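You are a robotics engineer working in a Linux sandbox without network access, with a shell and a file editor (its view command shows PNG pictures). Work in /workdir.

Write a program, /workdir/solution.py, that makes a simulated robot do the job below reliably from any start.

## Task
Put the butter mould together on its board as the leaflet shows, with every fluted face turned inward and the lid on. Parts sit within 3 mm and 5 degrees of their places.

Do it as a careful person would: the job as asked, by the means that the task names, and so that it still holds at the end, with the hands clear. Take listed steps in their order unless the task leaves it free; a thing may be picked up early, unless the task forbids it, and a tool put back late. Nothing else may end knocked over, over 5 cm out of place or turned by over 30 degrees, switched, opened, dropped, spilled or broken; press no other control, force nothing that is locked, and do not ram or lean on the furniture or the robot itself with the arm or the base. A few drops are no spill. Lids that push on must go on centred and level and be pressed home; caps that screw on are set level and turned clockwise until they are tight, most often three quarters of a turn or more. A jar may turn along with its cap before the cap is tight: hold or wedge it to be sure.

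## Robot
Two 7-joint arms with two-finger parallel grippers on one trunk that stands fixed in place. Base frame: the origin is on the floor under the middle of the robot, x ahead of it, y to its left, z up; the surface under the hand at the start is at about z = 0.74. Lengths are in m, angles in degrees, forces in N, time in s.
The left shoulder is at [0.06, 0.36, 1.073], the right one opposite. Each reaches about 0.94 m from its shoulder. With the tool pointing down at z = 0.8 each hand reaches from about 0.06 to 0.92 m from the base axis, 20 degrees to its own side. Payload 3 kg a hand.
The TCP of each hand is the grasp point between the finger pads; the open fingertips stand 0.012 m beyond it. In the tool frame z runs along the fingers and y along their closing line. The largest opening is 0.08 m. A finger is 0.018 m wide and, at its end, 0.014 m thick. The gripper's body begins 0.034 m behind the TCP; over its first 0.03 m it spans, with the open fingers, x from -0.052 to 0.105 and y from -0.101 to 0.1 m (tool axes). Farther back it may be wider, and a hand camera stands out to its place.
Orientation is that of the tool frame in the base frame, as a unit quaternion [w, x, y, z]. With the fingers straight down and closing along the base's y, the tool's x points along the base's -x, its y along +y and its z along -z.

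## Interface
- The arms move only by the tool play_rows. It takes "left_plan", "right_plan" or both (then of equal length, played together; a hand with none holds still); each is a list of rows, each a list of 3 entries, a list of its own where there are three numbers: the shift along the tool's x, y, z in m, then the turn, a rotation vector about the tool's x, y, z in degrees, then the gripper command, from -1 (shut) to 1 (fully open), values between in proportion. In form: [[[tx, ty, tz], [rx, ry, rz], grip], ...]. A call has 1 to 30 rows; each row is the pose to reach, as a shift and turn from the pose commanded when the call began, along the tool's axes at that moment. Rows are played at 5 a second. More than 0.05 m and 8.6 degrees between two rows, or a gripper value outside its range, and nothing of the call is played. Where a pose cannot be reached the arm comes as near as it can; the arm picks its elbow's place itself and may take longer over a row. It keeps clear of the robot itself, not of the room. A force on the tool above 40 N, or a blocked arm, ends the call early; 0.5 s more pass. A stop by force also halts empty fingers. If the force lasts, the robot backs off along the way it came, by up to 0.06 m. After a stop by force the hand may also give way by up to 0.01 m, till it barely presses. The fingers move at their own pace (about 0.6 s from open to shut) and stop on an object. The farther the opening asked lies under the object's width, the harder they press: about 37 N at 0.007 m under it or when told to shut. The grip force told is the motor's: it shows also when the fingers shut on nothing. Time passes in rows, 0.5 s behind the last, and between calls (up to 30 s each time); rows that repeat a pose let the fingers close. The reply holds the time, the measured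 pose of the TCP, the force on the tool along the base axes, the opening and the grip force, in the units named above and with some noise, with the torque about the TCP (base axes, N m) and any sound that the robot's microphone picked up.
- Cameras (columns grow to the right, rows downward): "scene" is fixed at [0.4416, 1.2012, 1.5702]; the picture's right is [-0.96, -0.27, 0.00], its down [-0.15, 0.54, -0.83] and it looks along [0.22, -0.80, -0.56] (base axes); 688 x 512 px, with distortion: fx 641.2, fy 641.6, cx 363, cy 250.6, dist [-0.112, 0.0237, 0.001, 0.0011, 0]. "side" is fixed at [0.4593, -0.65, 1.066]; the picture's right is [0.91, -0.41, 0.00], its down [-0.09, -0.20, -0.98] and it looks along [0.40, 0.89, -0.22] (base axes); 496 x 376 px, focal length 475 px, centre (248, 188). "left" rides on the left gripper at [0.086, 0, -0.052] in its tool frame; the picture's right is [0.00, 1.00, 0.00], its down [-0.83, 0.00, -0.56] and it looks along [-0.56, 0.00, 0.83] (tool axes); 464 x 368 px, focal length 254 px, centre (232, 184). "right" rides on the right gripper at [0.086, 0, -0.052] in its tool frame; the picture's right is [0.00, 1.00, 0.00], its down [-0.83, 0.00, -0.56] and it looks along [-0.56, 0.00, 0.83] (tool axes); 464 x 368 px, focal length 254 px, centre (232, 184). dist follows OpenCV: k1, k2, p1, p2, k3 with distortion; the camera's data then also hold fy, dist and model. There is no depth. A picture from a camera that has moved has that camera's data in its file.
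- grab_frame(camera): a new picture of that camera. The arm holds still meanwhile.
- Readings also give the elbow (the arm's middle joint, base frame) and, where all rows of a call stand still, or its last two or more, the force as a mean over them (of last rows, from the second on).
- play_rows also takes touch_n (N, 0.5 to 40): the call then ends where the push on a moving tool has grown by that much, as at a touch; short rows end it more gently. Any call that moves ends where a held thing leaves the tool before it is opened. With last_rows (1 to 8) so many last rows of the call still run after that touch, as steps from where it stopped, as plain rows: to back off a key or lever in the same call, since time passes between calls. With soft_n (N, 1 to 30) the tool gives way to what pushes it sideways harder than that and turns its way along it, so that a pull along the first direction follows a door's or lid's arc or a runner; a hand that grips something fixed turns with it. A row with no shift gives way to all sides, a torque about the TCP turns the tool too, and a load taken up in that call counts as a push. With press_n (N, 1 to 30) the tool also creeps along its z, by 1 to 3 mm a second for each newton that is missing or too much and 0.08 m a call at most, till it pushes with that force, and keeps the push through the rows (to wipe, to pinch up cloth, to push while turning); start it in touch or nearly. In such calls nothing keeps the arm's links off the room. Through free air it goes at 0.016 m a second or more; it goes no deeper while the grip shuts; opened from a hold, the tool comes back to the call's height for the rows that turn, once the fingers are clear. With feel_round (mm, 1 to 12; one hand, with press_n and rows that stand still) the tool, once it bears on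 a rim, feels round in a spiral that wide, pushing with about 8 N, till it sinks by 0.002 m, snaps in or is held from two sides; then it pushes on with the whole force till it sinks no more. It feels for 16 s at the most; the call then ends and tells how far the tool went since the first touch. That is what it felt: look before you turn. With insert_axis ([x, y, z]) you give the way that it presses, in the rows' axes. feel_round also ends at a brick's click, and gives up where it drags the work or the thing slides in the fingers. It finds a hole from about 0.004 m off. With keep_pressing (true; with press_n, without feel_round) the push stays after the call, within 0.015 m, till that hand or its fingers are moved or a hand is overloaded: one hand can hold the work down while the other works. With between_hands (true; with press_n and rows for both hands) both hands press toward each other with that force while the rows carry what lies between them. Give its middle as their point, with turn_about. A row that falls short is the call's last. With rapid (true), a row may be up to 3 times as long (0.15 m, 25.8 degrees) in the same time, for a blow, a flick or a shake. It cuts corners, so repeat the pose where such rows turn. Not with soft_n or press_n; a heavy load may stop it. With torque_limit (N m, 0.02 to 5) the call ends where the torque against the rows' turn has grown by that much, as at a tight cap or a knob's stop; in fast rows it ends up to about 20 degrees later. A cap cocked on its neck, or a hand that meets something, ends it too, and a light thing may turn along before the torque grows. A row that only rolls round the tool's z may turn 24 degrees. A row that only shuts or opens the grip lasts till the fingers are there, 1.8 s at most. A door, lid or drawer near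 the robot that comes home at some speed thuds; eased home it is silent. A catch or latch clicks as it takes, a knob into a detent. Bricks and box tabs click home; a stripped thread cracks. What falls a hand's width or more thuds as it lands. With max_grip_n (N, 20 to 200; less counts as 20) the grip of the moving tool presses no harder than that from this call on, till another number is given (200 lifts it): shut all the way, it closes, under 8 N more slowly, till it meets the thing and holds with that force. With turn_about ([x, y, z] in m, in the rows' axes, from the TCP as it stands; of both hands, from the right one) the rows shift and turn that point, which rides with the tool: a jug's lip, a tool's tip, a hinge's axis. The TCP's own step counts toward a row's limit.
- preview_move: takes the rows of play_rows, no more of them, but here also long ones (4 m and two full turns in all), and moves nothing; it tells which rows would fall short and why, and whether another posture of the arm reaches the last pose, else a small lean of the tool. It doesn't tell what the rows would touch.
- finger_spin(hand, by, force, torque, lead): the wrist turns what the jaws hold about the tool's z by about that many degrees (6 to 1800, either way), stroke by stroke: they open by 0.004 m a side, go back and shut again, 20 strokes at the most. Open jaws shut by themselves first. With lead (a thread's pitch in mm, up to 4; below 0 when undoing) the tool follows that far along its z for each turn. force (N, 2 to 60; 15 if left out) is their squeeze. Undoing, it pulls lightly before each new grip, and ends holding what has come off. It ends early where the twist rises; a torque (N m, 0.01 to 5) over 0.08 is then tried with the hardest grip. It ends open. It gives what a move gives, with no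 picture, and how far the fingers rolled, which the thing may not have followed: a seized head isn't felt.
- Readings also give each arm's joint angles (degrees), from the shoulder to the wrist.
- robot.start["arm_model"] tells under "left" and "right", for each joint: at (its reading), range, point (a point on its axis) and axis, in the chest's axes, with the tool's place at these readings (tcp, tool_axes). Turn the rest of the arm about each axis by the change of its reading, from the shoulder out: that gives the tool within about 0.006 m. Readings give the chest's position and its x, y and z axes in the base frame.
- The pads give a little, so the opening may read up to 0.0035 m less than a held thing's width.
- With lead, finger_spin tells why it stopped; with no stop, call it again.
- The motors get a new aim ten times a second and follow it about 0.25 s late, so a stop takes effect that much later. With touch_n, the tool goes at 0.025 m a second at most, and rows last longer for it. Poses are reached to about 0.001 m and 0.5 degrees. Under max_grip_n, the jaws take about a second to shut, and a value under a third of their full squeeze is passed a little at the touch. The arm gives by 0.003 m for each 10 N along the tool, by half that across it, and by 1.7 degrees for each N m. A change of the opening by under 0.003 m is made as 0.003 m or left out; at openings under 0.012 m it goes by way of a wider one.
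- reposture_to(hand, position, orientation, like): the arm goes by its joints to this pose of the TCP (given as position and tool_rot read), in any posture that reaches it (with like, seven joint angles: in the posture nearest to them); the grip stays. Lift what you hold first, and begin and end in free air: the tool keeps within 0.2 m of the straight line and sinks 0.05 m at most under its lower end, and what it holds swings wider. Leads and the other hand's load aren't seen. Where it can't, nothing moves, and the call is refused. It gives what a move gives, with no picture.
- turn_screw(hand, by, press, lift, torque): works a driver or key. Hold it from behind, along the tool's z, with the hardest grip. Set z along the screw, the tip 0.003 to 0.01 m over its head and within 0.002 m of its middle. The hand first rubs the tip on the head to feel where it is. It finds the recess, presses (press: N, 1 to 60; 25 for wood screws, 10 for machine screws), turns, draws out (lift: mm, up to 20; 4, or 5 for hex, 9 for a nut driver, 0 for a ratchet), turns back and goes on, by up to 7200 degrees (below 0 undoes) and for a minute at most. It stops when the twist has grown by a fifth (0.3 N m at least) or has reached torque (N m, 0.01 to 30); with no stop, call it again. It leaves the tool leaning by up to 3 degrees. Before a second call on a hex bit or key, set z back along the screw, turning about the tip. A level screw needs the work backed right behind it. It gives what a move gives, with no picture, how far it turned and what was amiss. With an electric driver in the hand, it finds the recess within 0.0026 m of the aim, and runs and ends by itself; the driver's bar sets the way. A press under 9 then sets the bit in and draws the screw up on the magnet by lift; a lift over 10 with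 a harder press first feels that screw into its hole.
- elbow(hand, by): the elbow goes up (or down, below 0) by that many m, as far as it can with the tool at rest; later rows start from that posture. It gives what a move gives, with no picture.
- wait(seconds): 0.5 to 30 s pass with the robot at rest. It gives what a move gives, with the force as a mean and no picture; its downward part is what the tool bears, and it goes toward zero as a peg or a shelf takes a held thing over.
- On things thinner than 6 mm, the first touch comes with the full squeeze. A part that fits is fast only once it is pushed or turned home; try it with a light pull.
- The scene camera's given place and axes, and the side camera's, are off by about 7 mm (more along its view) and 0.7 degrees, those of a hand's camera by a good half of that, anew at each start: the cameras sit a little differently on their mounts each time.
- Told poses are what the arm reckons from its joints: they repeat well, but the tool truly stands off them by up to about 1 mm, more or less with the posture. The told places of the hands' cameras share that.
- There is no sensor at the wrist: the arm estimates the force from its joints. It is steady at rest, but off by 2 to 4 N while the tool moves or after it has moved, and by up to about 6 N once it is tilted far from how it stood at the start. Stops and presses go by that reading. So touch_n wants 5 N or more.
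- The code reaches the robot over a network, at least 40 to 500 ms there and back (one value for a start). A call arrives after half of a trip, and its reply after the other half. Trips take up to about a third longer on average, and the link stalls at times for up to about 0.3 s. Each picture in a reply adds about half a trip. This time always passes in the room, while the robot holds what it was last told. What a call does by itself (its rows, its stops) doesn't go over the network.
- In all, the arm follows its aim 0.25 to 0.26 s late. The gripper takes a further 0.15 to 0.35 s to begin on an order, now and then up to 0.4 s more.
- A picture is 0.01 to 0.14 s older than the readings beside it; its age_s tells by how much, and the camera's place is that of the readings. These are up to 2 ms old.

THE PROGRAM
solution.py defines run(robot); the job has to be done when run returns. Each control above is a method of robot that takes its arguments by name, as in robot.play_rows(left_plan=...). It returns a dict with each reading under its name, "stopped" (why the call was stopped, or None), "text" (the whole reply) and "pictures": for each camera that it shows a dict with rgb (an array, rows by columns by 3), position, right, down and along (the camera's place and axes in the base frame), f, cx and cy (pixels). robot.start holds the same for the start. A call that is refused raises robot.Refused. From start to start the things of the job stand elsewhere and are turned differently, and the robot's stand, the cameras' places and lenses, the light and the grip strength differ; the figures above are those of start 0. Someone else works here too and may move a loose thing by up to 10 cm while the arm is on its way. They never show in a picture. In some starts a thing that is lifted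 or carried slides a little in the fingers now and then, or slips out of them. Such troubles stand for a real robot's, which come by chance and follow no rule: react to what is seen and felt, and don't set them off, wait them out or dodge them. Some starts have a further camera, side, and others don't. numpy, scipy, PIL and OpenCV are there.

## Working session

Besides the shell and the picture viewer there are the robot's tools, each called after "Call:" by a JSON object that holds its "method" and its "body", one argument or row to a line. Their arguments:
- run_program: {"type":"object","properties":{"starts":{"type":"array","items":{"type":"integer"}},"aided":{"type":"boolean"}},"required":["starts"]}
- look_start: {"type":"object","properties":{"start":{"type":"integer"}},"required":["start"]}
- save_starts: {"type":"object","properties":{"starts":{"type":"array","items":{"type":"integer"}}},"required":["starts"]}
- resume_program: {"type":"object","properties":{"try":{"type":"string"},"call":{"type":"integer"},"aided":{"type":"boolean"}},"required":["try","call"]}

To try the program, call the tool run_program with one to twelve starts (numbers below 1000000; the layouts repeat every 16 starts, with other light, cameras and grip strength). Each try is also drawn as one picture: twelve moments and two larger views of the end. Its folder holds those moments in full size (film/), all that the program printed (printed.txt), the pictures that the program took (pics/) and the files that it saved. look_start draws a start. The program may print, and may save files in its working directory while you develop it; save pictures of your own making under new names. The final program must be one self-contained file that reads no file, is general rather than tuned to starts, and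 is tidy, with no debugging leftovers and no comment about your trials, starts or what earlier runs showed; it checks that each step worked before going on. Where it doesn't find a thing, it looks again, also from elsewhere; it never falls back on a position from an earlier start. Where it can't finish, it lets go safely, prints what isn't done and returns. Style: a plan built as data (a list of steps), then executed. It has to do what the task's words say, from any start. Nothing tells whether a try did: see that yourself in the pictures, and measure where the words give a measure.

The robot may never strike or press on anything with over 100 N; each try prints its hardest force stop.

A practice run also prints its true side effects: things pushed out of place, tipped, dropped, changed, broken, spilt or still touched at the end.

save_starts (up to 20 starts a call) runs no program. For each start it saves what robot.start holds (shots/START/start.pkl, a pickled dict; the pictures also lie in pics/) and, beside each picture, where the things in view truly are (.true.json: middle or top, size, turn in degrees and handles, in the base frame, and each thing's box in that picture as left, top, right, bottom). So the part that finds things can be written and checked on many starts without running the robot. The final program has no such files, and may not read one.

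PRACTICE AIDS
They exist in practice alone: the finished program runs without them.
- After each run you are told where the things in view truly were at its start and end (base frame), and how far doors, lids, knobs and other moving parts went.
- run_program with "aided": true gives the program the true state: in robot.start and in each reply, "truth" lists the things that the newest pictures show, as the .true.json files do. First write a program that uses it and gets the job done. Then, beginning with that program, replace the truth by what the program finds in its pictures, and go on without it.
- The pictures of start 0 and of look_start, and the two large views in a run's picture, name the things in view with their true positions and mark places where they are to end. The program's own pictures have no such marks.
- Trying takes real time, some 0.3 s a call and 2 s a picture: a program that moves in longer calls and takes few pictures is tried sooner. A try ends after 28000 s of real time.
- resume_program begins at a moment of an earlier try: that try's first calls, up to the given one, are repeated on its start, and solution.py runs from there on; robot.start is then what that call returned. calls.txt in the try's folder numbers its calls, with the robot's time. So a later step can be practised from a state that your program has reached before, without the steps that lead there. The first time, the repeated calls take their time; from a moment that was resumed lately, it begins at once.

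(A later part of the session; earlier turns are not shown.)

```bash
cd /workdir; ls; wc -l src/*.py; cat dev/build.sh; cat src/a_geometry.py src/b_arm.py
```

```text
dev
pics
runs
shots
solution.py
src
start0
  273 src/a_geometry.py
  174 src/b_arm.py
  375 src/c_vision.py
  171 src/d_planning.py
  175 src/e_bench.py
  233 src/f_work.py
 1401 total
#!/bin/sh
cd /workdir
if [ "$1" = final ]; then cat src/[a-z]_*.py > solution.py; else cat src/[a-z]_*.py dev/hook.py > solution.py; fi
python3 -m pyflakes solution.py 2>/dev/null; python3 -c "import ast;ast.parse(open('/workdir/solution.py').read())"; wc -l solution.py
"""Put the butter mould together on its board.

The hand cameras find the parts by fitting their known outlines to the pictures. PLAN lists
the leaflet's steps; each is planned for reach and clearance, carried out, and checked by eye.
Lengths are in m, angles in degrees, and poses are 4 x 4 matrices in the base frame.
"""
from collections import namedtuple
from itertools import islice, product, repeat

import cv2
import numpy as np
from scipy.ndimage import gaussian_filter
from scipy.spatial.transform import Rotation

TABLE_Z = 0.74
HANDS = ("left", "right")
MM = 0.001


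class Trouble(Exception):
    """A step went wrong in a way that a fresh look and another attempt may mend."""


# ---------------------------------------------------------------- poses and boxes

def frame(rotation=np.eye(3), position=(0, 0, 0)):
    rotation, position = np.asarray(rotation, float), np.asarray(position, float)
    pose = np.zeros(np.broadcast_shapes(rotation.shape[:-2], position.shape[:-1]) + (4, 4))
    pose[..., :3, :3], pose[..., :3, 3], pose[..., 3, 3] = rotation, position, 1
    return pose


def shift(x=0, y=0, z=0):
    return frame(position=np.stack(np.broadcast_arrays(x, y, z), -1))


def turn(x=0, y=0, z=0):
    """The pose that turns by this rotation vector."""
    vector = np.stack(np.broadcast_arrays(x, y, z), -1).astype(float)
    matrix = Rotation.from_rotvec(vector.reshape(-1, 3), degrees=True).as_matrix()
    return frame(matrix.reshape(vector.shape + (3,)))


def inv(pose):
    back = np.swapaxes(pose[..., :3, :3], -1, -2)
    return frame(back, -(back @ pose[..., :3, 3:])[..., 0])


def twist(pose):
    """A pose as six numbers: its shift and its rotation vector."""
    vector = Rotation.from_matrix(pose[..., :3, :3]).as_rotvec(degrees=True)
    return np.concatenate([pose[..., :3, 3], vector], -1)


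def untwist(six):
    six = np.moveaxis(np.asarray(six, float), -1, 0)
    return shift(*six[:3]) @ turn(*six[3:])


def apart(a, b):
    """Distance and angle between two poses."""
    six = twist(inv(a) @ b)
    return norm(six[:3]), norm(six[3:])


def carry_points(pose, points):
    return points @ np.swapaxes(pose[..., :3, :3], -1, -2) + pose[..., None, :3, 3]


def norm(vectors):
    return np.linalg.norm(vectors, axis=-1)


def unit(vectors):
    return vectors / (norm(vectors)[..., None] + 1e-12)


def dot(a, b):
    return (a * b).sum(-1)


def wrap(angle):
    return (angle + 180) % 360 - 180


def bearing(vector):
    return np.degrees(np.arctan2(vector[..., 1], vector[..., 0]))


def grid(*axes):
    """Every combination of the given values, one array for each axis."""
    return np.array(list(product(*axes)), float).T


class Boxes(namedtuple("Boxes", "poses halves")):
    """A solid made of boxes."""

    @classmethod
    def spanning(cls, *spans):
        """Boxes from their spans (x0, x1, y0, y1, z0, z1) in mm."""
        spans = np.array(spans, float).reshape(-1, 3, 2) * MM
        return cls(frame(position=spans.mean(2)), np.ptp(spans, axis=2) / 2)

    @classmethod
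    def joined(cls, solids):
        poses, halves = zip(cls.spanning(), *solids)
        return cls(np.concatenate(poses), np.concatenate(halves))

    def at(self, pose):
        return Boxes(pose[..., None, :, :] @ self.poses, self.halves)

    def distance(self, points):
        """From each of (..., n, 3) points to each box, as (..., box, n)."""
        local = carry_points(inv(self.poses), points[..., None, :, :])
        return norm(np.maximum(abs(local) - self.halves[:, None], 0))

    def gap(self, other):
        """Clearance to another solid, for each of this one's poses; below 0 they overlap."""
        gaps = other.distance(self.poses[..., :3, 3]) - norm(self.halves)
        *which, theirs, mine = near = np.nonzero(gaps < 0.03)
        relative = inv(other.poses)[theirs] @ self.poses[(*which, mine)]
        rot, t = relative[:, :3, :3], relative[:, :3, 3]
        size, a, b = abs(rot), other.halves[theirs], self.halves[mine]
        exact = np.maximum((abs(t) - a - dot(size, b[:, None])).max(1),
                           (abs((rot * t[..., None]).sum(1)) - b - (size * a[..., None]).sum(1)).max(1))
        for i, j in product(range(3), repeat=2):
            i1, i2, j1, j2 = (i + 1) % 3, (i + 2) % 3, (j + 1) % 3, (j + 2) % 3
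            across = (abs(t[:, i2] * rot[:, i1, j] - t[:, i1] * rot[:, i2, j])
                      - a[:, i1] * size[:, i2, j] - a[:, i2] * size[:, i1, j]
                      - b[:, j1] * size[:, i, j2] - b[:, j2] * size[:, i, j1])
            length = np.sqrt(np.maximum(1 - rot[:, i, j] ** 2, 0))
            exact = np.maximum(exact, np.where(length > 0.05, across / np.maximum(length, 0.05), -1))
        gaps[near] = exact
        return gaps.min((-1, -2), initial=1)

    def hides(self, eye, points):
        """Which points this solid hides from the eye."""
        into = inv(self.poses)
        origin = carry_points(into, eye[None])
        ray = carry_points(into, points) - origin + 1e-12
        half = (self.halves - 0.4 * MM)[:, None]
        one, two = (-half - origin) / ray, (half - origin) / ray
        enter, leave = np.minimum(one, two).max(-1), np.maximum(one, two).min(-1)
        return ((enter < leave) & (enter < 1) & (leave > 0)).any(0)


# ---------------------------------------------------------------- the parts
# A part's origin is under its middle; x runs along it, z up, and a wall's flutes face +y.

Edges = namedtuple("Edges", "points along face_a face_b rim")


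class Shape:
    def __init__(self, name, size, solid, edges):
        self.name, self.size, self.solid, self.edges = name, size, solid, edges


def edge(start, end, face_a, face_b, rim=False):
    """Sample points on the edge between two faces; beyond a rim lies a dark hollow."""
    start, end = np.array(start, float), np.array(end, float)
    length = norm(end - start)
    if length < 5:
        return []
    places = np.linspace(2.5, length - 2.5, max(3, int(length / 5))) / length
    return [((start + s * (end - start)) * MM, (end - start) / length, face_a, face_b, rim) for s in places]


def prism_edges(profile, half):
    """The edges of a counterclockwise (x, z) profile in mm, drawn out to y = +-half."""
    corners = np.array([(x, 0, z) for x, z in profile], float)
    runs = unit(np.roll(corners, -1, 0) - corners)
    normals = np.cross(runs, (0, -1, 0))
    y, samples = np.array([0, 1.0, 0]), []
    for i, corner in enumerate(corners):
        samples += edge(corner - half * y, corner + half * y, normals[i - 1], normals[i])
        for side in (y, -y):
            samples += edge(corner + half * side, corners[(i + 1) % len(corners)] + half * side, normals[i], side)
    return samples


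def make_shape(name, size, spans, samples):
    return Shape(name, np.array(size) * MM, Boxes.spanning(*spans), Edges(*map(np.array, zip(*samples))))


def make_wall(name, length, height, notch_x, notched_on_top):
    """A 12 mm plate with two chamfered notches, 13 mm wide and 24 mm deep."""
    end, inner, outer, chamfer = length / 2, notch_x - 6.5, notch_x + 6.5, 1.5
    half = [(inner - chamfer, 0), (inner, chamfer), (inner, 24), (outer, 24), (outer, chamfer),
            (outer + chamfer, 0), (end, 0), (end, height)]
    profile = half + [(-x, z) for x, z in half[::-1]]
    spans = [(-end, end, 24, height), (-inner, inner, 0, 25), (outer, end, 0, 25), (-end, -outer, 0, 25)]
    if notched_on_top:
        profile = [(-x, height - z) for x, z in profile]
        spans = [(x0, x1, height - z1, height - z0) for x0, x1, z0, z1 in spans]
    return make_shape(name, (length, 12, height), [(x0, x1, -6, 6, z0, z1) for x0, x1, z0, z1 in spans],
                      prism_edges(profile, 6))


def make_board():
    samples = prism_edges([(-105, 0), (105, 0), (105, 20), (-105, 20)], 70)
    for y in (-36, 36):
        corners = np.array([(-86, y - 6.5, 20), (86, y - 6.5, 20), (86, y + 6.5, 20), (-86, y + 6.5, 20)])
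        for start, end in zip(corners, np.roll(corners, -1, 0)):
            samples += edge(start, end, (0, 0, 1), unit(np.cross((0, 0, 1), end - start)), rim=True)
    return make_shape("board", (210, 140, 20), [(-105, 105, -70, 70, 0, 20)], samples)


BOARD = make_board()
SIDE = make_wall("long side", 170, 54, 61, True)
END = make_wall("short end", 112, 48, 36, False)
LID = make_shape("lid", (132, 82, 18),
                 [(-66, 66, -41, 41, 10, 18), (-54, 54, -29, 29, 0, 11), (-14, 14, -14, 14, 17, 48)],
                 prism_edges([(-65.8, 10.4), (65.8, 10.4), (65.8, 17.8), (-65.8, 17.8)], 40.9))
PARTS = (BOARD, LID, SIDE, SIDE, END, END)

# Where the parts belong, in the board's frame, with the flutes turned inward.
SEATS = {
    SIDE: (shift(0, -0.036, 0.014), shift(0, 0.036, 0.014) @ turn(z=180)),
    END: (shift(0.061, 0, 0.02) @ turn(z=90), shift(-0.061, 0, 0.02) @ turn(z=-90)),
    LID: (shift(z=0.058), shift(z=0.058) @ turn(z=180)),
}

# The leaflet's frame is at the middle of its foot; it leans back toward its +x.
LEAFLET_LEAN = turn(y=27)
LEAFLET = Boxes.spanning((-9, 120, -218, 218, 0, 310)).at(LEAFLET_LEAN)
TABLE = Boxes.spanning((250, 1500, -1000, 1000, -100, 0)).at(shift(z=TABLE_Z))


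class Thing:
    """A part, with where it was last seen and whether its fluted face is known."""

    def __init__(self, shape, pose, faced=False):
        self.shape, self.pose = shape, pose
        self.faced = faced or shape in (BOARD, LID)

    @property
    def solid(self):
        return self.shape.solid.at(self.pose)

    @property
    def middle(self):
        return (self.pose @ shift(z=self.shape.size[2] / 2))[:3, 3]

    @property
    def on_table(self):
        """Whether it rests squarely on the table."""
        up = abs(self.pose[2, :3])
        return up.max() > 0.998 and self.middle[2] - self.shape.size[up.argmax()] / 2 < TABLE_Z + 3 * MM


def rests(shape):
    """The ways that a part can rest on a level top, the handiest kind first: upright, on end, flat."""
    if shape not in (SIDE, END):
        return [turn(z=[0])]
    length, thickness, height = shape.size
    middle = shift(z=-height / 2)
    return [turn(z=[0]), shift(z=length / 2) @ turn(y=[90, -90]) @ middle,
            shift(z=thickness / 2) @ turn(x=[90, -90]) @ middle]


def merged(things):
    """One rigid thing made of several, in the first one's frame."""
    first, edges = things[0], []
    poses = [inv(first.pose) @ thing.pose for thing in things]
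    for thing, pose in zip(things, poses):
        others = Boxes.joined(other.solid for other in things if other is not thing)
        bare = others.distance(carry_points(thing.pose, thing.shape.edges.points)).min(0, initial=1) > 1.5 * MM
        points, *directions, rim = (column[bare] for column in thing.shape.edges)
        edges.append([carry_points(pose, points), *[way @ pose[:3, :3].T for way in directions], rim])
    solid = Boxes.joined(thing.shape.solid.at(pose) for thing, pose in zip(things, poses))
    return Thing(Shape("mould", first.shape.size, solid, Edges(*map(np.concatenate, zip(*edges)))), first.pose)


# ---------------------------------------------------------------- the arms

POINT_DOWN = turn(y=180)
ELBOW_UP = [0, 10, 0, 110, 0, 60, 0]
PAD = 0.004  # the middle of the pads lies this far beyond the TCP
CAMERA = shift(0.086, 0, -0.052) @ turn(y=-34.26)  # its z is the line of sight
HAND_BODY = Boxes.spanning((-21, 21, -101, 101, -50, -34), (-31, 31, -101, 101, -105, -48),
                           (-52, -28, -17, 17, -82, -44), (72, 111, -16, 16, -82, -46),
                           (28, 80, -8, 8, -96, -66), (-46, 46, -95, 95, -155, -105),
                           (-52, 52, -52, 52, -295, -155))


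def fingers(opening):
    inner = opening / 2 / MM
    spans = [(-9.5, 9.5, inner, inner + 14.5, -6, 12), (-11, 11, inner + 7, inner + 27, -36, -6)]
    return Boxes.spanning(*spans, *[(x0, x1, -y1, -y0, z0, z1) for x0, x1, y0, y1, z0, z1 in spans])


def hand_solid(opening):
    return Boxes.joined([HAND_BODY, fingers(opening)])


def lean_and_heading(pose):
    """Split a tool pose into a level rotation vector and a turn about the vertical."""
    axis = np.cross((0, 0, -1), pose[:3, 2])
    lean = unit(axis) * np.degrees(np.arctan2(norm(axis), -pose[2, 2]))
    return lean, bearing(-(turn(*-lean) @ pose)[:3, 0])


def glide(start, end, long_way=False, step=0.035, angle=7.0):
    """Poses on the straight way from start to end, easing in and out."""
    (lean0, head0), (lean1, head1) = lean_and_heading(start), lean_and_heading(end)
    swing = wrap(head1 - head0)
    swing -= 360 * np.sign(swing) * long_way
    rows = max(norm(end[:3, 3] - start[:3, 3]) / step, (abs(swing) + norm(lean1 - lean0)) / angle)
    count = int(np.ceil(rows)) + (2 if rows > 1 else 0)
    speed = np.ones(max(count, 1))
    speed[[0, -1]] = 0.4
    s = np.cumsum(speed)[:, None] / speed.sum()
    return (frame(position=start[:3, 3] + s * (end[:3, 3] - start[:3, 3]))
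            @ turn(*(lean0 + s * (lean1 - lean0)).T) @ turn(z=head0 + s[:, 0] * swing) @ POINT_DOWN)


class Arm:
    """One arm: what it can reach, and its moves by tool poses."""

    def __init__(self, link, name):
        self.link, self.name, self.opening = link, name, 0.08
        self.camera, self.held, self.in_hand = Camera(), None, None
        model = link.start["arm_model"][name]
        points, tool_z = np.array(model["point"]), np.array(model["tool_axes"][2])
        self.shoulder = points[0] + link.start["chest position"]
        self.upper, self.fore = norm(points[3] - points[1]), norm(points[4] - points[3])
        to_tool = model["tcp"] - points[4]
        self.length = to_tool @ tool_z
        self.offset = norm(to_tool - self.length * tool_z)
        self.roll_sign = np.sign(tool_z @ model["axis"][6])
        self.roll_range = model["range"][6]
        self.side = np.sign(self.shoulder[1])

    @property
    def pose(self):
        w, x, y, z = self.link.readings[self.name + "_tool_rot"]
        return frame(Rotation.from_quat([x, y, z, w]).as_matrix(), self.link.readings[self.name + "_position"])

    @property
    def width(self):
        return self.link.readings[self.name + "_width"]

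    @property
    def contorted(self):
        """Whether the elbow has swung far from where the reach is reckoned with it."""
        swing, _, upper_roll = self.link.readings[self.name + "_joint angles"][:3]
        return abs(swing) > 90 or abs(upper_roll) > 50

    def straighten(self):
        """Bring the elbow back up, with the hand in free air."""
        readings = self.link.readings
        self.link.call("reposture_to", hand=self.name, position=readings[self.name + "_position"],
                       orientation=readings[self.name + "_tool_rot"], like=ELBOW_UP)

    def posture(self, poses):
        """With the elbow up: the wrist's place, the spare reach, and the wrist joints' spare angle."""
        z = poses[..., :3, 2]
        behind = poses[..., :3, 3] - self.length * z - self.shoulder
        forearm = unit(behind)
        for _ in range(6):
            outward = unit(forearm - dot(forearm, z)[..., None] * z)
            wrist = behind - self.offset * outward
            span, line = norm(wrist), unit(wrist)
            hinge = unit(np.cross((0, 0, 1), line))
            cosine = (span ** 2 + self.fore ** 2 - self.upper ** 2) / (2 * span * self.fore)
            droop = (np.arccos(np.clip(cosine, -1, 1)) + np.radians(12.1))[..., None]
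            forearm = np.cos(droop) * line + np.sin(droop) * np.cross(hinge, line)
        back = -poses[..., :3, 0]
        roll = self.roll_sign * np.degrees(np.arctan2(dot(np.cross(outward, back), z), dot(outward, back)))
        low, high = self.roll_range
        rolled = abs(wrap(roll - (low + high) / 2))
        bend = np.degrees(np.arccos(np.clip(dot(forearm, z), -1, 1)))
        twisted = np.degrees(np.arccos(np.clip(dot(np.cross(outward, z), hinge), -1, 1)))
        spare_angle = np.minimum.reduce([(high - low) / 2 - rolled, 2 * (bend - 5), 130 - twisted])
        return wrist + self.shoulder, np.minimum(self.upper + self.fore - span, span - 0.3), spare_angle

    def strain(self, poses):
        """A cost of nearing the arm's limits; infinite beyond them."""
        _, reach, angle = self.posture(poses)
        cost = np.clip(1 - reach / 0.025, 0, 1) ** 2 * 3 + np.clip(1 - angle / 30, 0, 1) ** 2 * 3
        return np.where((reach > 0.5 * MM) & (angle > 6), cost, np.inf)

    def clearance(self, poses, opening, obstacles):
        """How far the hand and the wrist stay from the obstacles at each pose."""
        wrist = Boxes.spanning((-55, 55, -55, 55, -60, 60)).at(frame(position=self.posture(poses)[0]))
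        return np.minimum(hand_solid(opening).at(poses).gap(obstacles), wrist.gap(obstacles))

    def rows(self, poses):
        grip = self.opening / 0.04 - 1
        return {self.name + "_plan": [[six[:3].tolist(), six[3:].tolist(), grip]
                                      for six in twist(inv(self.pose) @ np.array(poses))]}

    def play(self, poses, **limits):
        """Go through the poses. Returns why the arm stopped early, or None."""
        for first in range(0, len(poses), 22):
            stopped = self.link.call("play_rows", **self.rows(poses[first:first + 22]), **limits)["stopped"]
            if self.held:
                part, part.pose = self.held, self.pose @ self.in_hand
                if self.width < 0.005 or "left the tool" in (stopped or ""):
                    self.held = None
                    raise Trouble(f"the {part.shape.name} slipped out of the {self.name} hand")
            if stopped:
                return stopped
        return None

    def follow(self, poses):
        """Go through free air and come to rest at the last pose."""
        goal = poses[-1]
        for _ in range(3):
            stopped = self.play([*poses, goal])
            if stopped:
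                raise Trouble(f"the {self.name} hand {stopped}")
            distance, angle = apart(self.pose, goal)
            if distance < 0.005 and angle < 2.5:
                return
            poses = glide(self.pose, goal)
        raise Trouble(f"the {self.name} hand fell short by {distance / MM:.0f} mm and {angle:.0f} degrees")

    def feel(self, *poses, force=8):
        """Go slowly by way of the poses. Returns whether something was touched."""
        way = np.concatenate([glide(a, b, step=0.005, angle=2) for a, b in zip([self.pose, *poses], poses)])
        return bool(self.play(way, touch_n=force))

    def grip(self, opening):
        self.opening = opening
        self.play([self.pose] * 4)

    def look(self):
        picture = self.link.call("grab_frame", camera=self.name)["pictures"][self.name]
        return View(self.camera, picture, fingers(self.width).at(self.pose))


class Link:
    """The robot, with its latest readings."""

    def __init__(self, robot):
        self.robot, self.start, self.readings = robot, robot.start, dict(robot.start)

    def call(self, control, **arguments):
        try:
            reply = getattr(self.robot, control)(**arguments)
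        except self.robot.Refused as refusal:
            raise Trouble(f"{control} was refused: {refusal}") from None
        self.readings.update(reply)
        return reply
```

```bash
cd /workdir; cat src/c_vision.py
```

```text
# ---------------------------------------------------------------- seeing

# How a thing may have moved: the spread of a twist (shift, turn) about a frame.
Freedom = namedtuple("Freedom", "frame spread")
Outline = namedtuple("Outline", "points pixels normals outer rim")
MOUNT_SPREAD = np.array([3 * MM, 3 * MM, 6 * MM, 0.4, 0.4, 0.4])
POSTURE_SPREAD = np.array([0.4 * MM] * 3 + [0.05] * 3)
NOISE = np.random.default_rng(0)


def resting(thing, slack, angle):
    """The freedom to slide and turn on a level top."""
    return Freedom(shift(*thing.middle), np.array([slack, slack, 1e-6, 1e-4, 1e-4, angle]))


def tumbling(thing, slack, angle):
    """The freedom to shift and turn every way."""
    return Freedom(shift(*thing.middle), np.repeat([slack, angle], 3))


def lookup(image, pixels):
    """An image's values at (..., 2) pixel places; 0 outside it."""
    flat = pixels.reshape(-1, 2).astype(np.float32)
    padded = np.concatenate([flat, np.zeros((512 - len(flat) % 512, 2), np.float32)]).reshape(-1, 512, 2)
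    values = cv2.remap(image, padded, None, cv2.INTER_LINEAR)
    return values.reshape((-1,) + image.shape[2:])[:len(flat)].reshape(pixels.shape[:-1] + image.shape[2:])


class Camera:
    """What has been learnt of a camera: how it sits on its mount, and the table's tone in it."""

    def __init__(self):
        self.mount, self.tones = np.eye(4), []


class View:
    """A picture with its camera's place. The solid 'hand' is the gripper that shows in it."""

    def __init__(self, camera, picture, hand):
        self.camera, self.hand, self.nudge = camera, hand, np.eye(4)
        axes = np.stack([picture["right"], picture["down"], picture["along"]], 1)
        self.told = frame(Rotation.from_matrix(axes).as_matrix(), picture["position"])
        self.focal, self.centre = picture["f"], np.array([picture["cx"], picture["cy"]]) - 0.5
        rgb = np.asarray(picture["rgb"], np.float32)
        self.size = np.array(rgb.shape[1::-1])
        red, _, blue = cv2.split(cv2.GaussianBlur(rgb, (0, 0), 0.8))
        self.tone, self.light = np.log((red + 2) / (blue + 2)), rgb.mean(2)
        self.channels = np.dstack([rgb[..., 0] - rgb[..., 2], self.light]) * (100 / np.median(self.light))
        self.clear = ~self.cover(hand, 4)

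    @property
    def pose(self):
        return self.told @ self.camera.mount @ self.nudge

    def project(self, points):
        local = carry_points(inv(self.pose), points)
        return local[..., :2] / np.maximum(local[..., 2:], 1e-3) * self.focal + self.centre

    def shows(self, pixels, border=3):
        return ((pixels >= border) & (pixels < self.size - 1 - border)).all(-1)

    def cover(self, solid, margin):
        """The pixels that a solid covers, with a margin."""
        mask = np.zeros(self.size[::-1], np.uint8)
        for pose, half in zip(*solid):
            corners = self.project(carry_points(pose, grid(*[(-1, 1)] * 3).T * half))
            cv2.fillConvexPoly(mask, cv2.convexHull(np.clip(corners, -5e3, 5e3).round().astype(np.int32)), 1)
        return cv2.dilate(mask, np.ones((2 * margin + 1,) * 2, np.uint8)) > 0

    def note_table_tone(self):
        spots = self.project(grid(np.arange(0.45, 0.95, 0.01), np.arange(-0.45, 0.5, 0.01), [TABLE_Z]).T)
        spots = spots[lookup(self.clear.astype(np.float32), spots) > 0.5]
        self.camera.tones.append(np.percentile(lookup(self.tone, spots), 40))

    def wood(self, known=()):
        """1 where the picture shows wood that the known things don't explain, -1 where it shows the table."""
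        tone = self.tone - np.median(self.camera.tones)
        wood = (tone > 0.7) & ~self.cover(Boxes.joined(thing.solid for thing in known), 2)
        return (wood * 1.0 - (tone < 0.3)).astype(np.float32) * (self.clear & (self.light > 18))

    def unknown_edges(self, known):
        """The edges that the known things don't explain, as complex numbers of twice their normal's angle."""
        smooth = cv2.GaussianBlur(self.channels, (0, 0), 0.8)
        edges = ((cv2.Sobel(smooth, -1, 1, 0) + 1j * cv2.Sobel(smooth, -1, 0, 1)) ** 2).sum(2) / 16
        strongest = np.sqrt(cv2.dilate(abs(edges), np.ones((5, 5)))) + 1e-3
        unknown = self.clear.astype(np.uint8)
        for outline in (self.outline(thing, known) for thing in known):
            reach = 3 * MM * self.focal / norm(outline.points - self.pose[:3, 3])
            runs = unit(outline.normals)[:, ::-1] * (1, -1) * reach[:, None]
            dashes = np.stack([outline.pixels - runs, outline.pixels + runs], 1)
            cv2.polylines(unknown, dashes.round().astype(np.int32), False, 0, 4)
        return edges / strongest ** 2 * np.clip((strongest - 4) / 12, 0, 1) * unknown

    def outline(self, thing, others):
        """The samples on a thing's edges that should show. A normal is one step: a pixel, or more if near."""
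        edges, eye = thing.shape.edges, self.pose[:3, 3]
        sight = carry_points(inv(thing.pose), eye[None]) - edges.points
        a, b = dot(edges.face_a, unit(sight)), dot(edges.face_b, unit(sight))
        outer = np.where(edges.rim, a > 0, (a > 0) != (b > 0))
        crease = (np.minimum(a, b) > 0.2) & (norm(sight) < 0.13)
        outward = np.where(edges.rim[:, None], edges.face_b, edges.face_a + edges.face_b)
        points = carry_points(thing.pose, edges.points)
        pixels = self.project(points)
        run, out = (self.project(carry_points(thing.pose, edges.points + 0.1 * MM * way)) - pixels
                    for way in (edges.along, outward))
        normals = unit(run)[:, ::-1] * (1, -1)
        steps = np.maximum(1, 0.75 * MM * self.focal / norm(sight))
        normals *= np.where(dot(normals, out) < 0, -steps, steps)[:, None]
        keep = (outer | crease) & self.shows(pixels) & (abs(dot(edges.along, unit(sight))) < 0.97)
        front = Boxes.joined([self.hand, *[other.solid for other in others if other is not thing]])
        front = Boxes.joined([Boxes(front.poses, front.halves + 0.7 * MM), thing.solid])
        keep[keep] = ~front.hides(eye, points[keep])
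        return Outline(points[keep], pixels[keep], normals[keep], outer[keep], edges.rim[keep])

    def edge_strength(self, outline, offsets):
        """How much of an edge lies at each offset along the samples' normals."""
        normals = outline.normals[:, None, None]
        spots = (outline.pixels[:, None, None] + normals * offsets[:, None, None]
                 + normals[..., ::-1] * (1, -1) * np.array([-1.5, 0, 1.5])[:, None])
        drop = (lookup(self.channels, spots - normals) - lookup(self.channels, spots + normals)).mean(2)
        warm, light = drop[..., 0], drop[..., 1]
        light = np.where(outline.rim[:, None], np.maximum(light, 0), light)
        strength = np.where(outline.outer[:, None],
                            np.hypot(np.maximum(warm, 0), 0.6 * light) + 0.5 * np.minimum(warm, 0), 0.6 * abs(light))
        return np.maximum(strength, 0) * self.shows(spots[:, :, 1], 2)

    def nearest_edges(self, outline, reach):
        """For each sample: the offset of the edge nearby, in steps, and how far to trust it."""
        offsets = np.arange(-reach - 0.5, reach + 0.6, 0.25)
        strength = self.edge_strength(outline, offsets)
        peaks = (strength[:, 1:-1] >= strength[:, :-2]) & (strength[:, 1:-1] > strength[:, 2:])
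        best = (peaks * strength[:, 1:-1] * np.exp(-0.5 * (offsets[1:-1] / reach) ** 2)).argmax(1)
        rows = np.arange(len(best))
        before, at, after = (strength[rows, best + k] for k in range(3))
        offset = offsets[best + 1] + 0.125 * np.clip((before - after) / (before - 2 * at + after - 1e-6), -1, 1)
        return offset, peaks[rows, best] * np.clip((at - 5) / 20, 0, 1)

    def slopes(self, outline, about):
        """Steps that each sample moves along its normal for each unit of a twist about a frame."""
        local = carry_points(inv(self.pose), outline.points)
        across, depth = outline.normals / norm(outline.normals)[:, None] ** 2, local[:, 2:]
        pull = np.hstack([across, -dot(across, local[:, :2])[:, None] / depth]) * self.focal / depth
        pull = pull @ self.pose[:3, :3].T @ about[:3, :3]
        return np.hstack([pull, np.radians(np.cross(carry_points(inv(about), outline.points), pull))])


def displace(thing, about, six):
    thing.pose = about @ untwist(six) @ inv(about) @ thing.pose


def seek(views, thing, freedom, others):
    """Bring a thing's pose near the best match of its edges, anywhere within its freedom."""
    for scale in (1, 0.5, 0.25, 0.1):
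        trials = NOISE.normal(size=(2500, 6)) * freedom.spread * scale
        trials[0] = 0
        score = -0.5 * (trials / freedom.spread) ** 2 @ np.full(6, 0.3)
        for view in views:
            outline = view.outline(thing, others)
            if len(outline.points):
                moved = trials @ view.slopes(outline, freedom.frame).T
                reach = int(np.clip(3 * moved.std(), 3, 60))
                strength = np.minimum(view.edge_strength(outline, np.arange(-reach, reach + 1.0)) / 40, 1)
                strength = cv2.GaussianBlur(strength, (0, 1), max(0.5, reach / 14))
                index = np.clip(np.round(moved).astype(int) + reach, 0, 2 * reach)
                score += (strength / (strength.max() + 1e-6))[np.arange(len(strength)), index].sum(1)
        displace(thing, freedom.frame, trials[score.argmax()])


def fit(views, freedoms, others, calibrate=False, reaches=(3, 2, 1.5, 1.5)):
    """Fit the things' edges to the pictures; with calibrate, the cameras' mounts as well."""
    spreads = {thing: freedom.spread for thing, freedom in freedoms.items()}
    totals = {thing: np.zeros(6) for thing in freedoms}
    for view in views if calibrate else ():
        spreads[view], totals[view] = POSTURE_SPREAD, twist(view.nudge)
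        spreads[view.camera], totals[view.camera] = MOUNT_SPREAD, twist(view.camera.mount)
    place = {key: slice(6 * i, 6 * i + 6) for i, key in enumerate(spreads)}
    prior = np.concatenate(list(spreads.values())) ** -2.0
    for reach in reaches:
        slopes, offsets, trusts = [np.zeros((0, len(prior)))], [[]], [[]]
        for view, (thing, freedom) in product(views, freedoms.items()):
            outline = view.outline(thing, others)
            offset, trust = view.nearest_edges(outline, reach)
            rows = np.zeros((len(offset), len(prior)))
            rows[:, place[thing]] = view.slopes(outline, freedom.frame)
            if calibrate:
                rows[:, place[view]] = rows[:, place[view.camera]] = -view.slopes(outline, view.pose)
            slopes.append(rows), offsets.append(offset), trusts.append(trust * np.where(outline.outer, 1, 0.5))
        slopes, offsets, trusts = map(np.concatenate, (slopes, offsets, trusts))
        step, total = np.zeros(len(prior)), np.concatenate(list(totals.values()))
        for width in (reach, reach / 2, reach / 3):
            weighted = slopes.T * trusts / (1 + ((offsets - slopes @ step) / width) ** 2)
            step = np.linalg.solve(weighted @ slopes + np.diag(prior), weighted @ offsets - prior * total)
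        for key, where in place.items():
            totals[key] = totals[key] + step[where]
            if key in freedoms:
                displace(key, freedoms[key].frame, step[where])
            else:
                setattr(key, "nudge" if key in views else "mount", untwist(totals[key]))


def match(views, thing, others):
    """How well the pictures bear a thing's pose out (1 at best), and by how many samples."""
    hits = spills = count = 0
    for view in views:
        outline = view.outline(thing, others)
        offset, trust = view.nearest_edges(outline, 2)
        inside = lookup(view.wood(), outline.pixels - 2.5 * outline.normals)
        hits += ((abs(offset) < 1.1) * np.minimum(2 * trust, 1))[outline.outer].sum()
        spills += (inside[outline.outer] < -0.5).sum()
        count += outline.outer.sum()
    return (hits - 2 * spills) / max(count, 12), count


def settle(views, thing, freedom, others):
    """Seek and fit one thing. Returns its match."""
    seek(views, thing, freedom, others)
    fit(views, {thing: freedom}, others)
    return match(views, thing, others)[0]


def track(views, thing, freedom, others, enough=0.6):
    """Follow a thing that may have shifted. Returns whether it was found; if not, it stays as it was."""
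    before = thing.pose
    fit(views, {thing: freedom}, others)
    best = match(views, thing, others)[0], thing.pose
    for scale in (1, 3):
        if best[0] < 0.88:
            thing.pose = before
            quality = settle(views, thing, Freedom(freedom.frame, freedom.spread * scale), others)
            best = max(best, (quality - 0.02 * scale, thing.pose), key=lambda found: found[0])
    thing.pose = best[1] if best[0] > enough else before
    return best[0] > enough


def fluting(views, thing, others):
    """Above 0 where a wall's +y face shows flutes or its other face none; near 0 if unseen."""
    length, _, height = thing.shape.size
    half = length / 2 - 0.036
    verdict = 0
    for view, side in product(views, (1, -1)):
        local = grid(np.linspace(-half, half, 60), [side * 0.006], height - np.linspace(0.01, 0.03, 5)).T
        points = carry_points(thing.pose, local)
        pixels = view.project(points)
        pitch = norm(pixels[-5] - pixels[0]) / (2 * half) * 0.0087
        slant = side * unit(view.pose[:3, 3] - thing.middle) @ thing.pose[:3, 1]
        front = Boxes.joined([view.hand, *[other.solid for other in others if other is not thing]])
        seen = (view.shows(pixels) & ~front.hides(view.pose[:3, 3], points)).reshape(60, 5).all(0)
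        if slant < 0.3 or pitch < 3.5 or norm(pixels[4] - pixels[0]) < 4 or seen.sum() < 3:
            continue
        stripes = np.log(lookup(view.light, pixels).reshape(60, 5)[:, seen].mean(1) + 5)
        ripple = stripes - cv2.GaussianBlur(stripes[None], (0, 1), 0.005 / (2 * half / 59))[0]
        verdict += side * np.clip(np.log(np.median(abs(ripple)) / 0.03 + 1e-6), -1, 1)
    return verdict


# ---------------------------------------------------------------- finding

CELL = 0.0025
MAP_X, MAP_Y = np.arange(0.33, 1.12, CELL), np.arange(-0.65, 0.7, CELL)


def wood_map(views, woods, z):
    """For each cell of a level plane: near 1 if all views see wood there, below 0 if some see table."""
    cells = np.stack(np.broadcast_arrays(MAP_X[:, None], MAP_Y, z), -1)
    seen = np.array([lookup(wood, view.project(cells)) for view, wood in zip(views, woods)])
    wood, table = np.maximum(seen, 0).sum(0), np.maximum(-seen, 0).sum(0)
    return (wood - 2.5 * table) / (wood + table + 1)


def rectangles(level, length, width, count):
    """The places (x, y, yaw) where a rectangle of wood fits a map best."""
    radius = int(np.hypot(length, width) / 2 / CELL) + 6
    x, y = np.mgrid[-radius:radius + 1, -radius:radius + 1] * CELL
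    yaws, scores = np.arange(0, 180, 4), []
    for yaw in np.radians(yaws):
        beyond = np.maximum(abs(x * np.cos(yaw) + y * np.sin(yaw)) - length / 2,
                            abs(y * np.cos(yaw) - x * np.sin(yaw)) - width / 2)
        inside, ring = beyond < 0, (beyond > 0.002) & (beyond < 0.012)
        scores.append(cv2.filter2D(level, -1, (inside / inside.sum() - 0.5 * ring / ring.sum()).astype(np.float32)))
    best, which = np.max(scores, 0), np.argmax(scores, 0)
    for _ in range(count):
        i, j = np.unravel_index(best.argmax(), best.shape)
        if best[i, j] > 0.15:
            yield MAP_X[i], MAP_Y[j], yaws[which[i, j]]
        best[max(i - 8, 0):i + 9, max(j - 8, 0):j + 9] = -1


def find_on_table(views, shape, known):
    """Guesses at a part that rests on the table, from the wood that the known things don't explain."""
    woods = [view.wood(known) for view in views]
    for rest in np.concatenate(rests(shape)):
        length, width, top = abs(rest[:3, :3]) @ shape.size
        for x, y, yaw in rectangles(wood_map(views, woods, TABLE_Z + top), length, width, 3):
            guess = Thing(shape, shift(x, y, TABLE_Z) @ turn(z=yaw) @ rest)
            settle(views, guess, resting(guess, 0.005, 3), known)
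            yield guess


def edge_field(views, cells, known):
    """For each cell a matrix M: d M d tells how well the pictures agree on an unknown edge along d there."""
    field, same = np.zeros(cells.shape + (3,), np.float32), np.eye(3, dtype=np.float32)
    for view in views:
        edges, wood, pixels = view.unknown_edges(known), view.wood(known), view.project(cells)
        wood = np.where(cv2.dilate(wood, np.ones((5, 5))) < 0, -1, 0.3 * np.maximum(wood, 0))
        cos, sin, wood = np.split(lookup(np.dstack([edges.real, edges.imag, wood]).astype(np.float32), pixels), 3, -1)
        slants, axes = (pixels - view.centre) / view.focal, view.pose[:3, :3].T
        right, down = (unit(axes[i] - slants[..., [i]] * axes[2]).astype(np.float32) for i in range(2))
        field -= right[..., None] * (cos * right + sin * down)[..., None, :]
        field -= down[..., None] * (sin * right - cos * down)[..., None, :]
        field += wood[..., None] * same
    for pose, half in zip(*Boxes.joined([TABLE, *[thing.solid for thing in known]])):
        field[(abs(carry_points(inv(pose), cells)) < half - CELL).all(-1)] = -1.5 * same
    return field


def find_anywhere(views, shape, known, near, count=60000):
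    """Guesses at a part in any pose near a point: random poses climb toward the unknown edges."""
    corner = np.array([near[0] - 0.18, near[1] - 0.18, TABLE_Z - 0.01])
    field = edge_field(views, corner + CELL * np.moveaxis(np.indices((144, 144, 60), np.float32), 0, -1), known)
    middle = shift(z=(shape.edges.points[:, 2].min() + shape.edges.points[:, 2].max()) / 2)

    def score(poses, field, every):
        points = carry_points(poses @ inv(middle), shape.edges.points[::every])
        cells = np.moveaxis(np.round((points - corner) / CELL).astype(int), -1, 0)
        matrices = field.reshape(-1, 3, 3)[np.ravel_multi_index(cells, field.shape[:3], mode="clip")]
        along = (shape.edges.along[::every] @ np.swapaxes(poses[:, :3, :3], 1, 2)).astype(np.float32)
        return np.einsum("npi,npij,npj->n", along, matrices, along)

    x, y = NOISE.normal(near[:2], 0.05, (count, 2)).T
    poses = (shift(x, y, TABLE_Z + NOISE.uniform(0.005, 0.1, count)) @ turn(z=NOISE.uniform(0, 360, count))
             @ turn(*NOISE.normal(size=(2, count)) * NOISE.choice((5, 15, 40), count))
             @ turn(x=NOISE.choice((0, 90), count)))
    for blur, kept, rounds, every in ((5, 3000, 40, 5), (2.5, 600, 60, 3), (1.2, 120, 120, 2)):
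        blurred = gaussian_filter(field, [blur * MM / CELL] * 3 + [0, 0])
        poses = poses[np.argsort(-score(poses, blurred, every))[:kept]]
        scores = score(poses, blurred, every)
        for _ in range(rounds):
            steps = NOISE.normal(0, 2 * blur, (kept, 6)) * (NOISE.random((kept, 6)) < 0.35) * [MM, MM, MM, 1, 1, 1]
            tried = poses @ untwist(steps)
            tried_scores = score(tried, blurred, every)
            poses[tried_scores > scores], scores = tried[tried_scores > scores], np.maximum(scores, tried_scores)
    poses = poses[np.argsort(-scores)]
    distinct = ~np.tril(norm(poses[:, None, :3, 3] - poses[:, :3, 3]) < 3 * MM, -1).any(1)
    for pose, flip in product(poses[distinct][:8], turn(x=[0, 180])):
        guess = Thing(shape, pose @ flip @ inv(middle))
        fit(views, {guess: tumbling(guess, 3 * MM, 3)}, known, reaches=(5, 3, 2, 1.5))
        if shape is not LID or guess.pose[2, 2] > 0:
            yield guess


def find_leaflet(views):
    """The leaflet's solid in a list, found by its white border against the table; none if it isn't seen."""
    along = np.linspace(-0.2, 0.2, 15)
    rim = [(0, y, 0) for y in along] + [(0, y, z) for y in (-0.21, 0.21) for z in (0.02, 0.04, 0.06, 0.08)]
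    inward = [(0, 0, 1)] * 15 + [(0, -y, 0) for y in (-1, 1) for _ in range(4)]
    whites = [np.where(view.clear & (view.wood() < 1), view.light / np.median(view.light), 0) for view in views]
    tables = [(view.wood() < 0) * np.clip(4 - 2.5 * white, 0, 1) for view, white in zip(views, whites)]
    whites = [np.clip(2.5 * white - 3, 0, 1) for white in whites]

    def border(poses, inside, outside):
        paper, beside = (carry_points(poses @ LEAFLET_LEAN, rim + np.multiply(inward, step))
                         for step in (inside, -outside))
        return sum((lookup(white, view.project(paper)) * lookup(table, view.project(beside))).sum(1)
                   for view, white, table in zip(views, whites, tables))

    x, y, yaw = grid(np.arange(0.75, 1.15, 0.008), np.arange(-0.45, 0.45, 0.015), np.arange(-30, 31, 3))
    poses = shift(x, y, TABLE_Z) @ turn(z=yaw)
    score = border(poses, 0.007, 0.015)
    if score.max() < 20:
        return []
    x, y, yaw = grid(np.arange(-0.02, 0.021, 0.002), np.arange(-0.02, 0.021, 0.002), np.arange(-4, 4.1, 0.5))
    poses = poses[score.argmax()] @ shift(x, y) @ turn(z=yaw)
    return [LEAFLET.at(poses[sum(border(poses, step, step) for step in (0.002, 0.004, 0.008)).argmax()])]
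```

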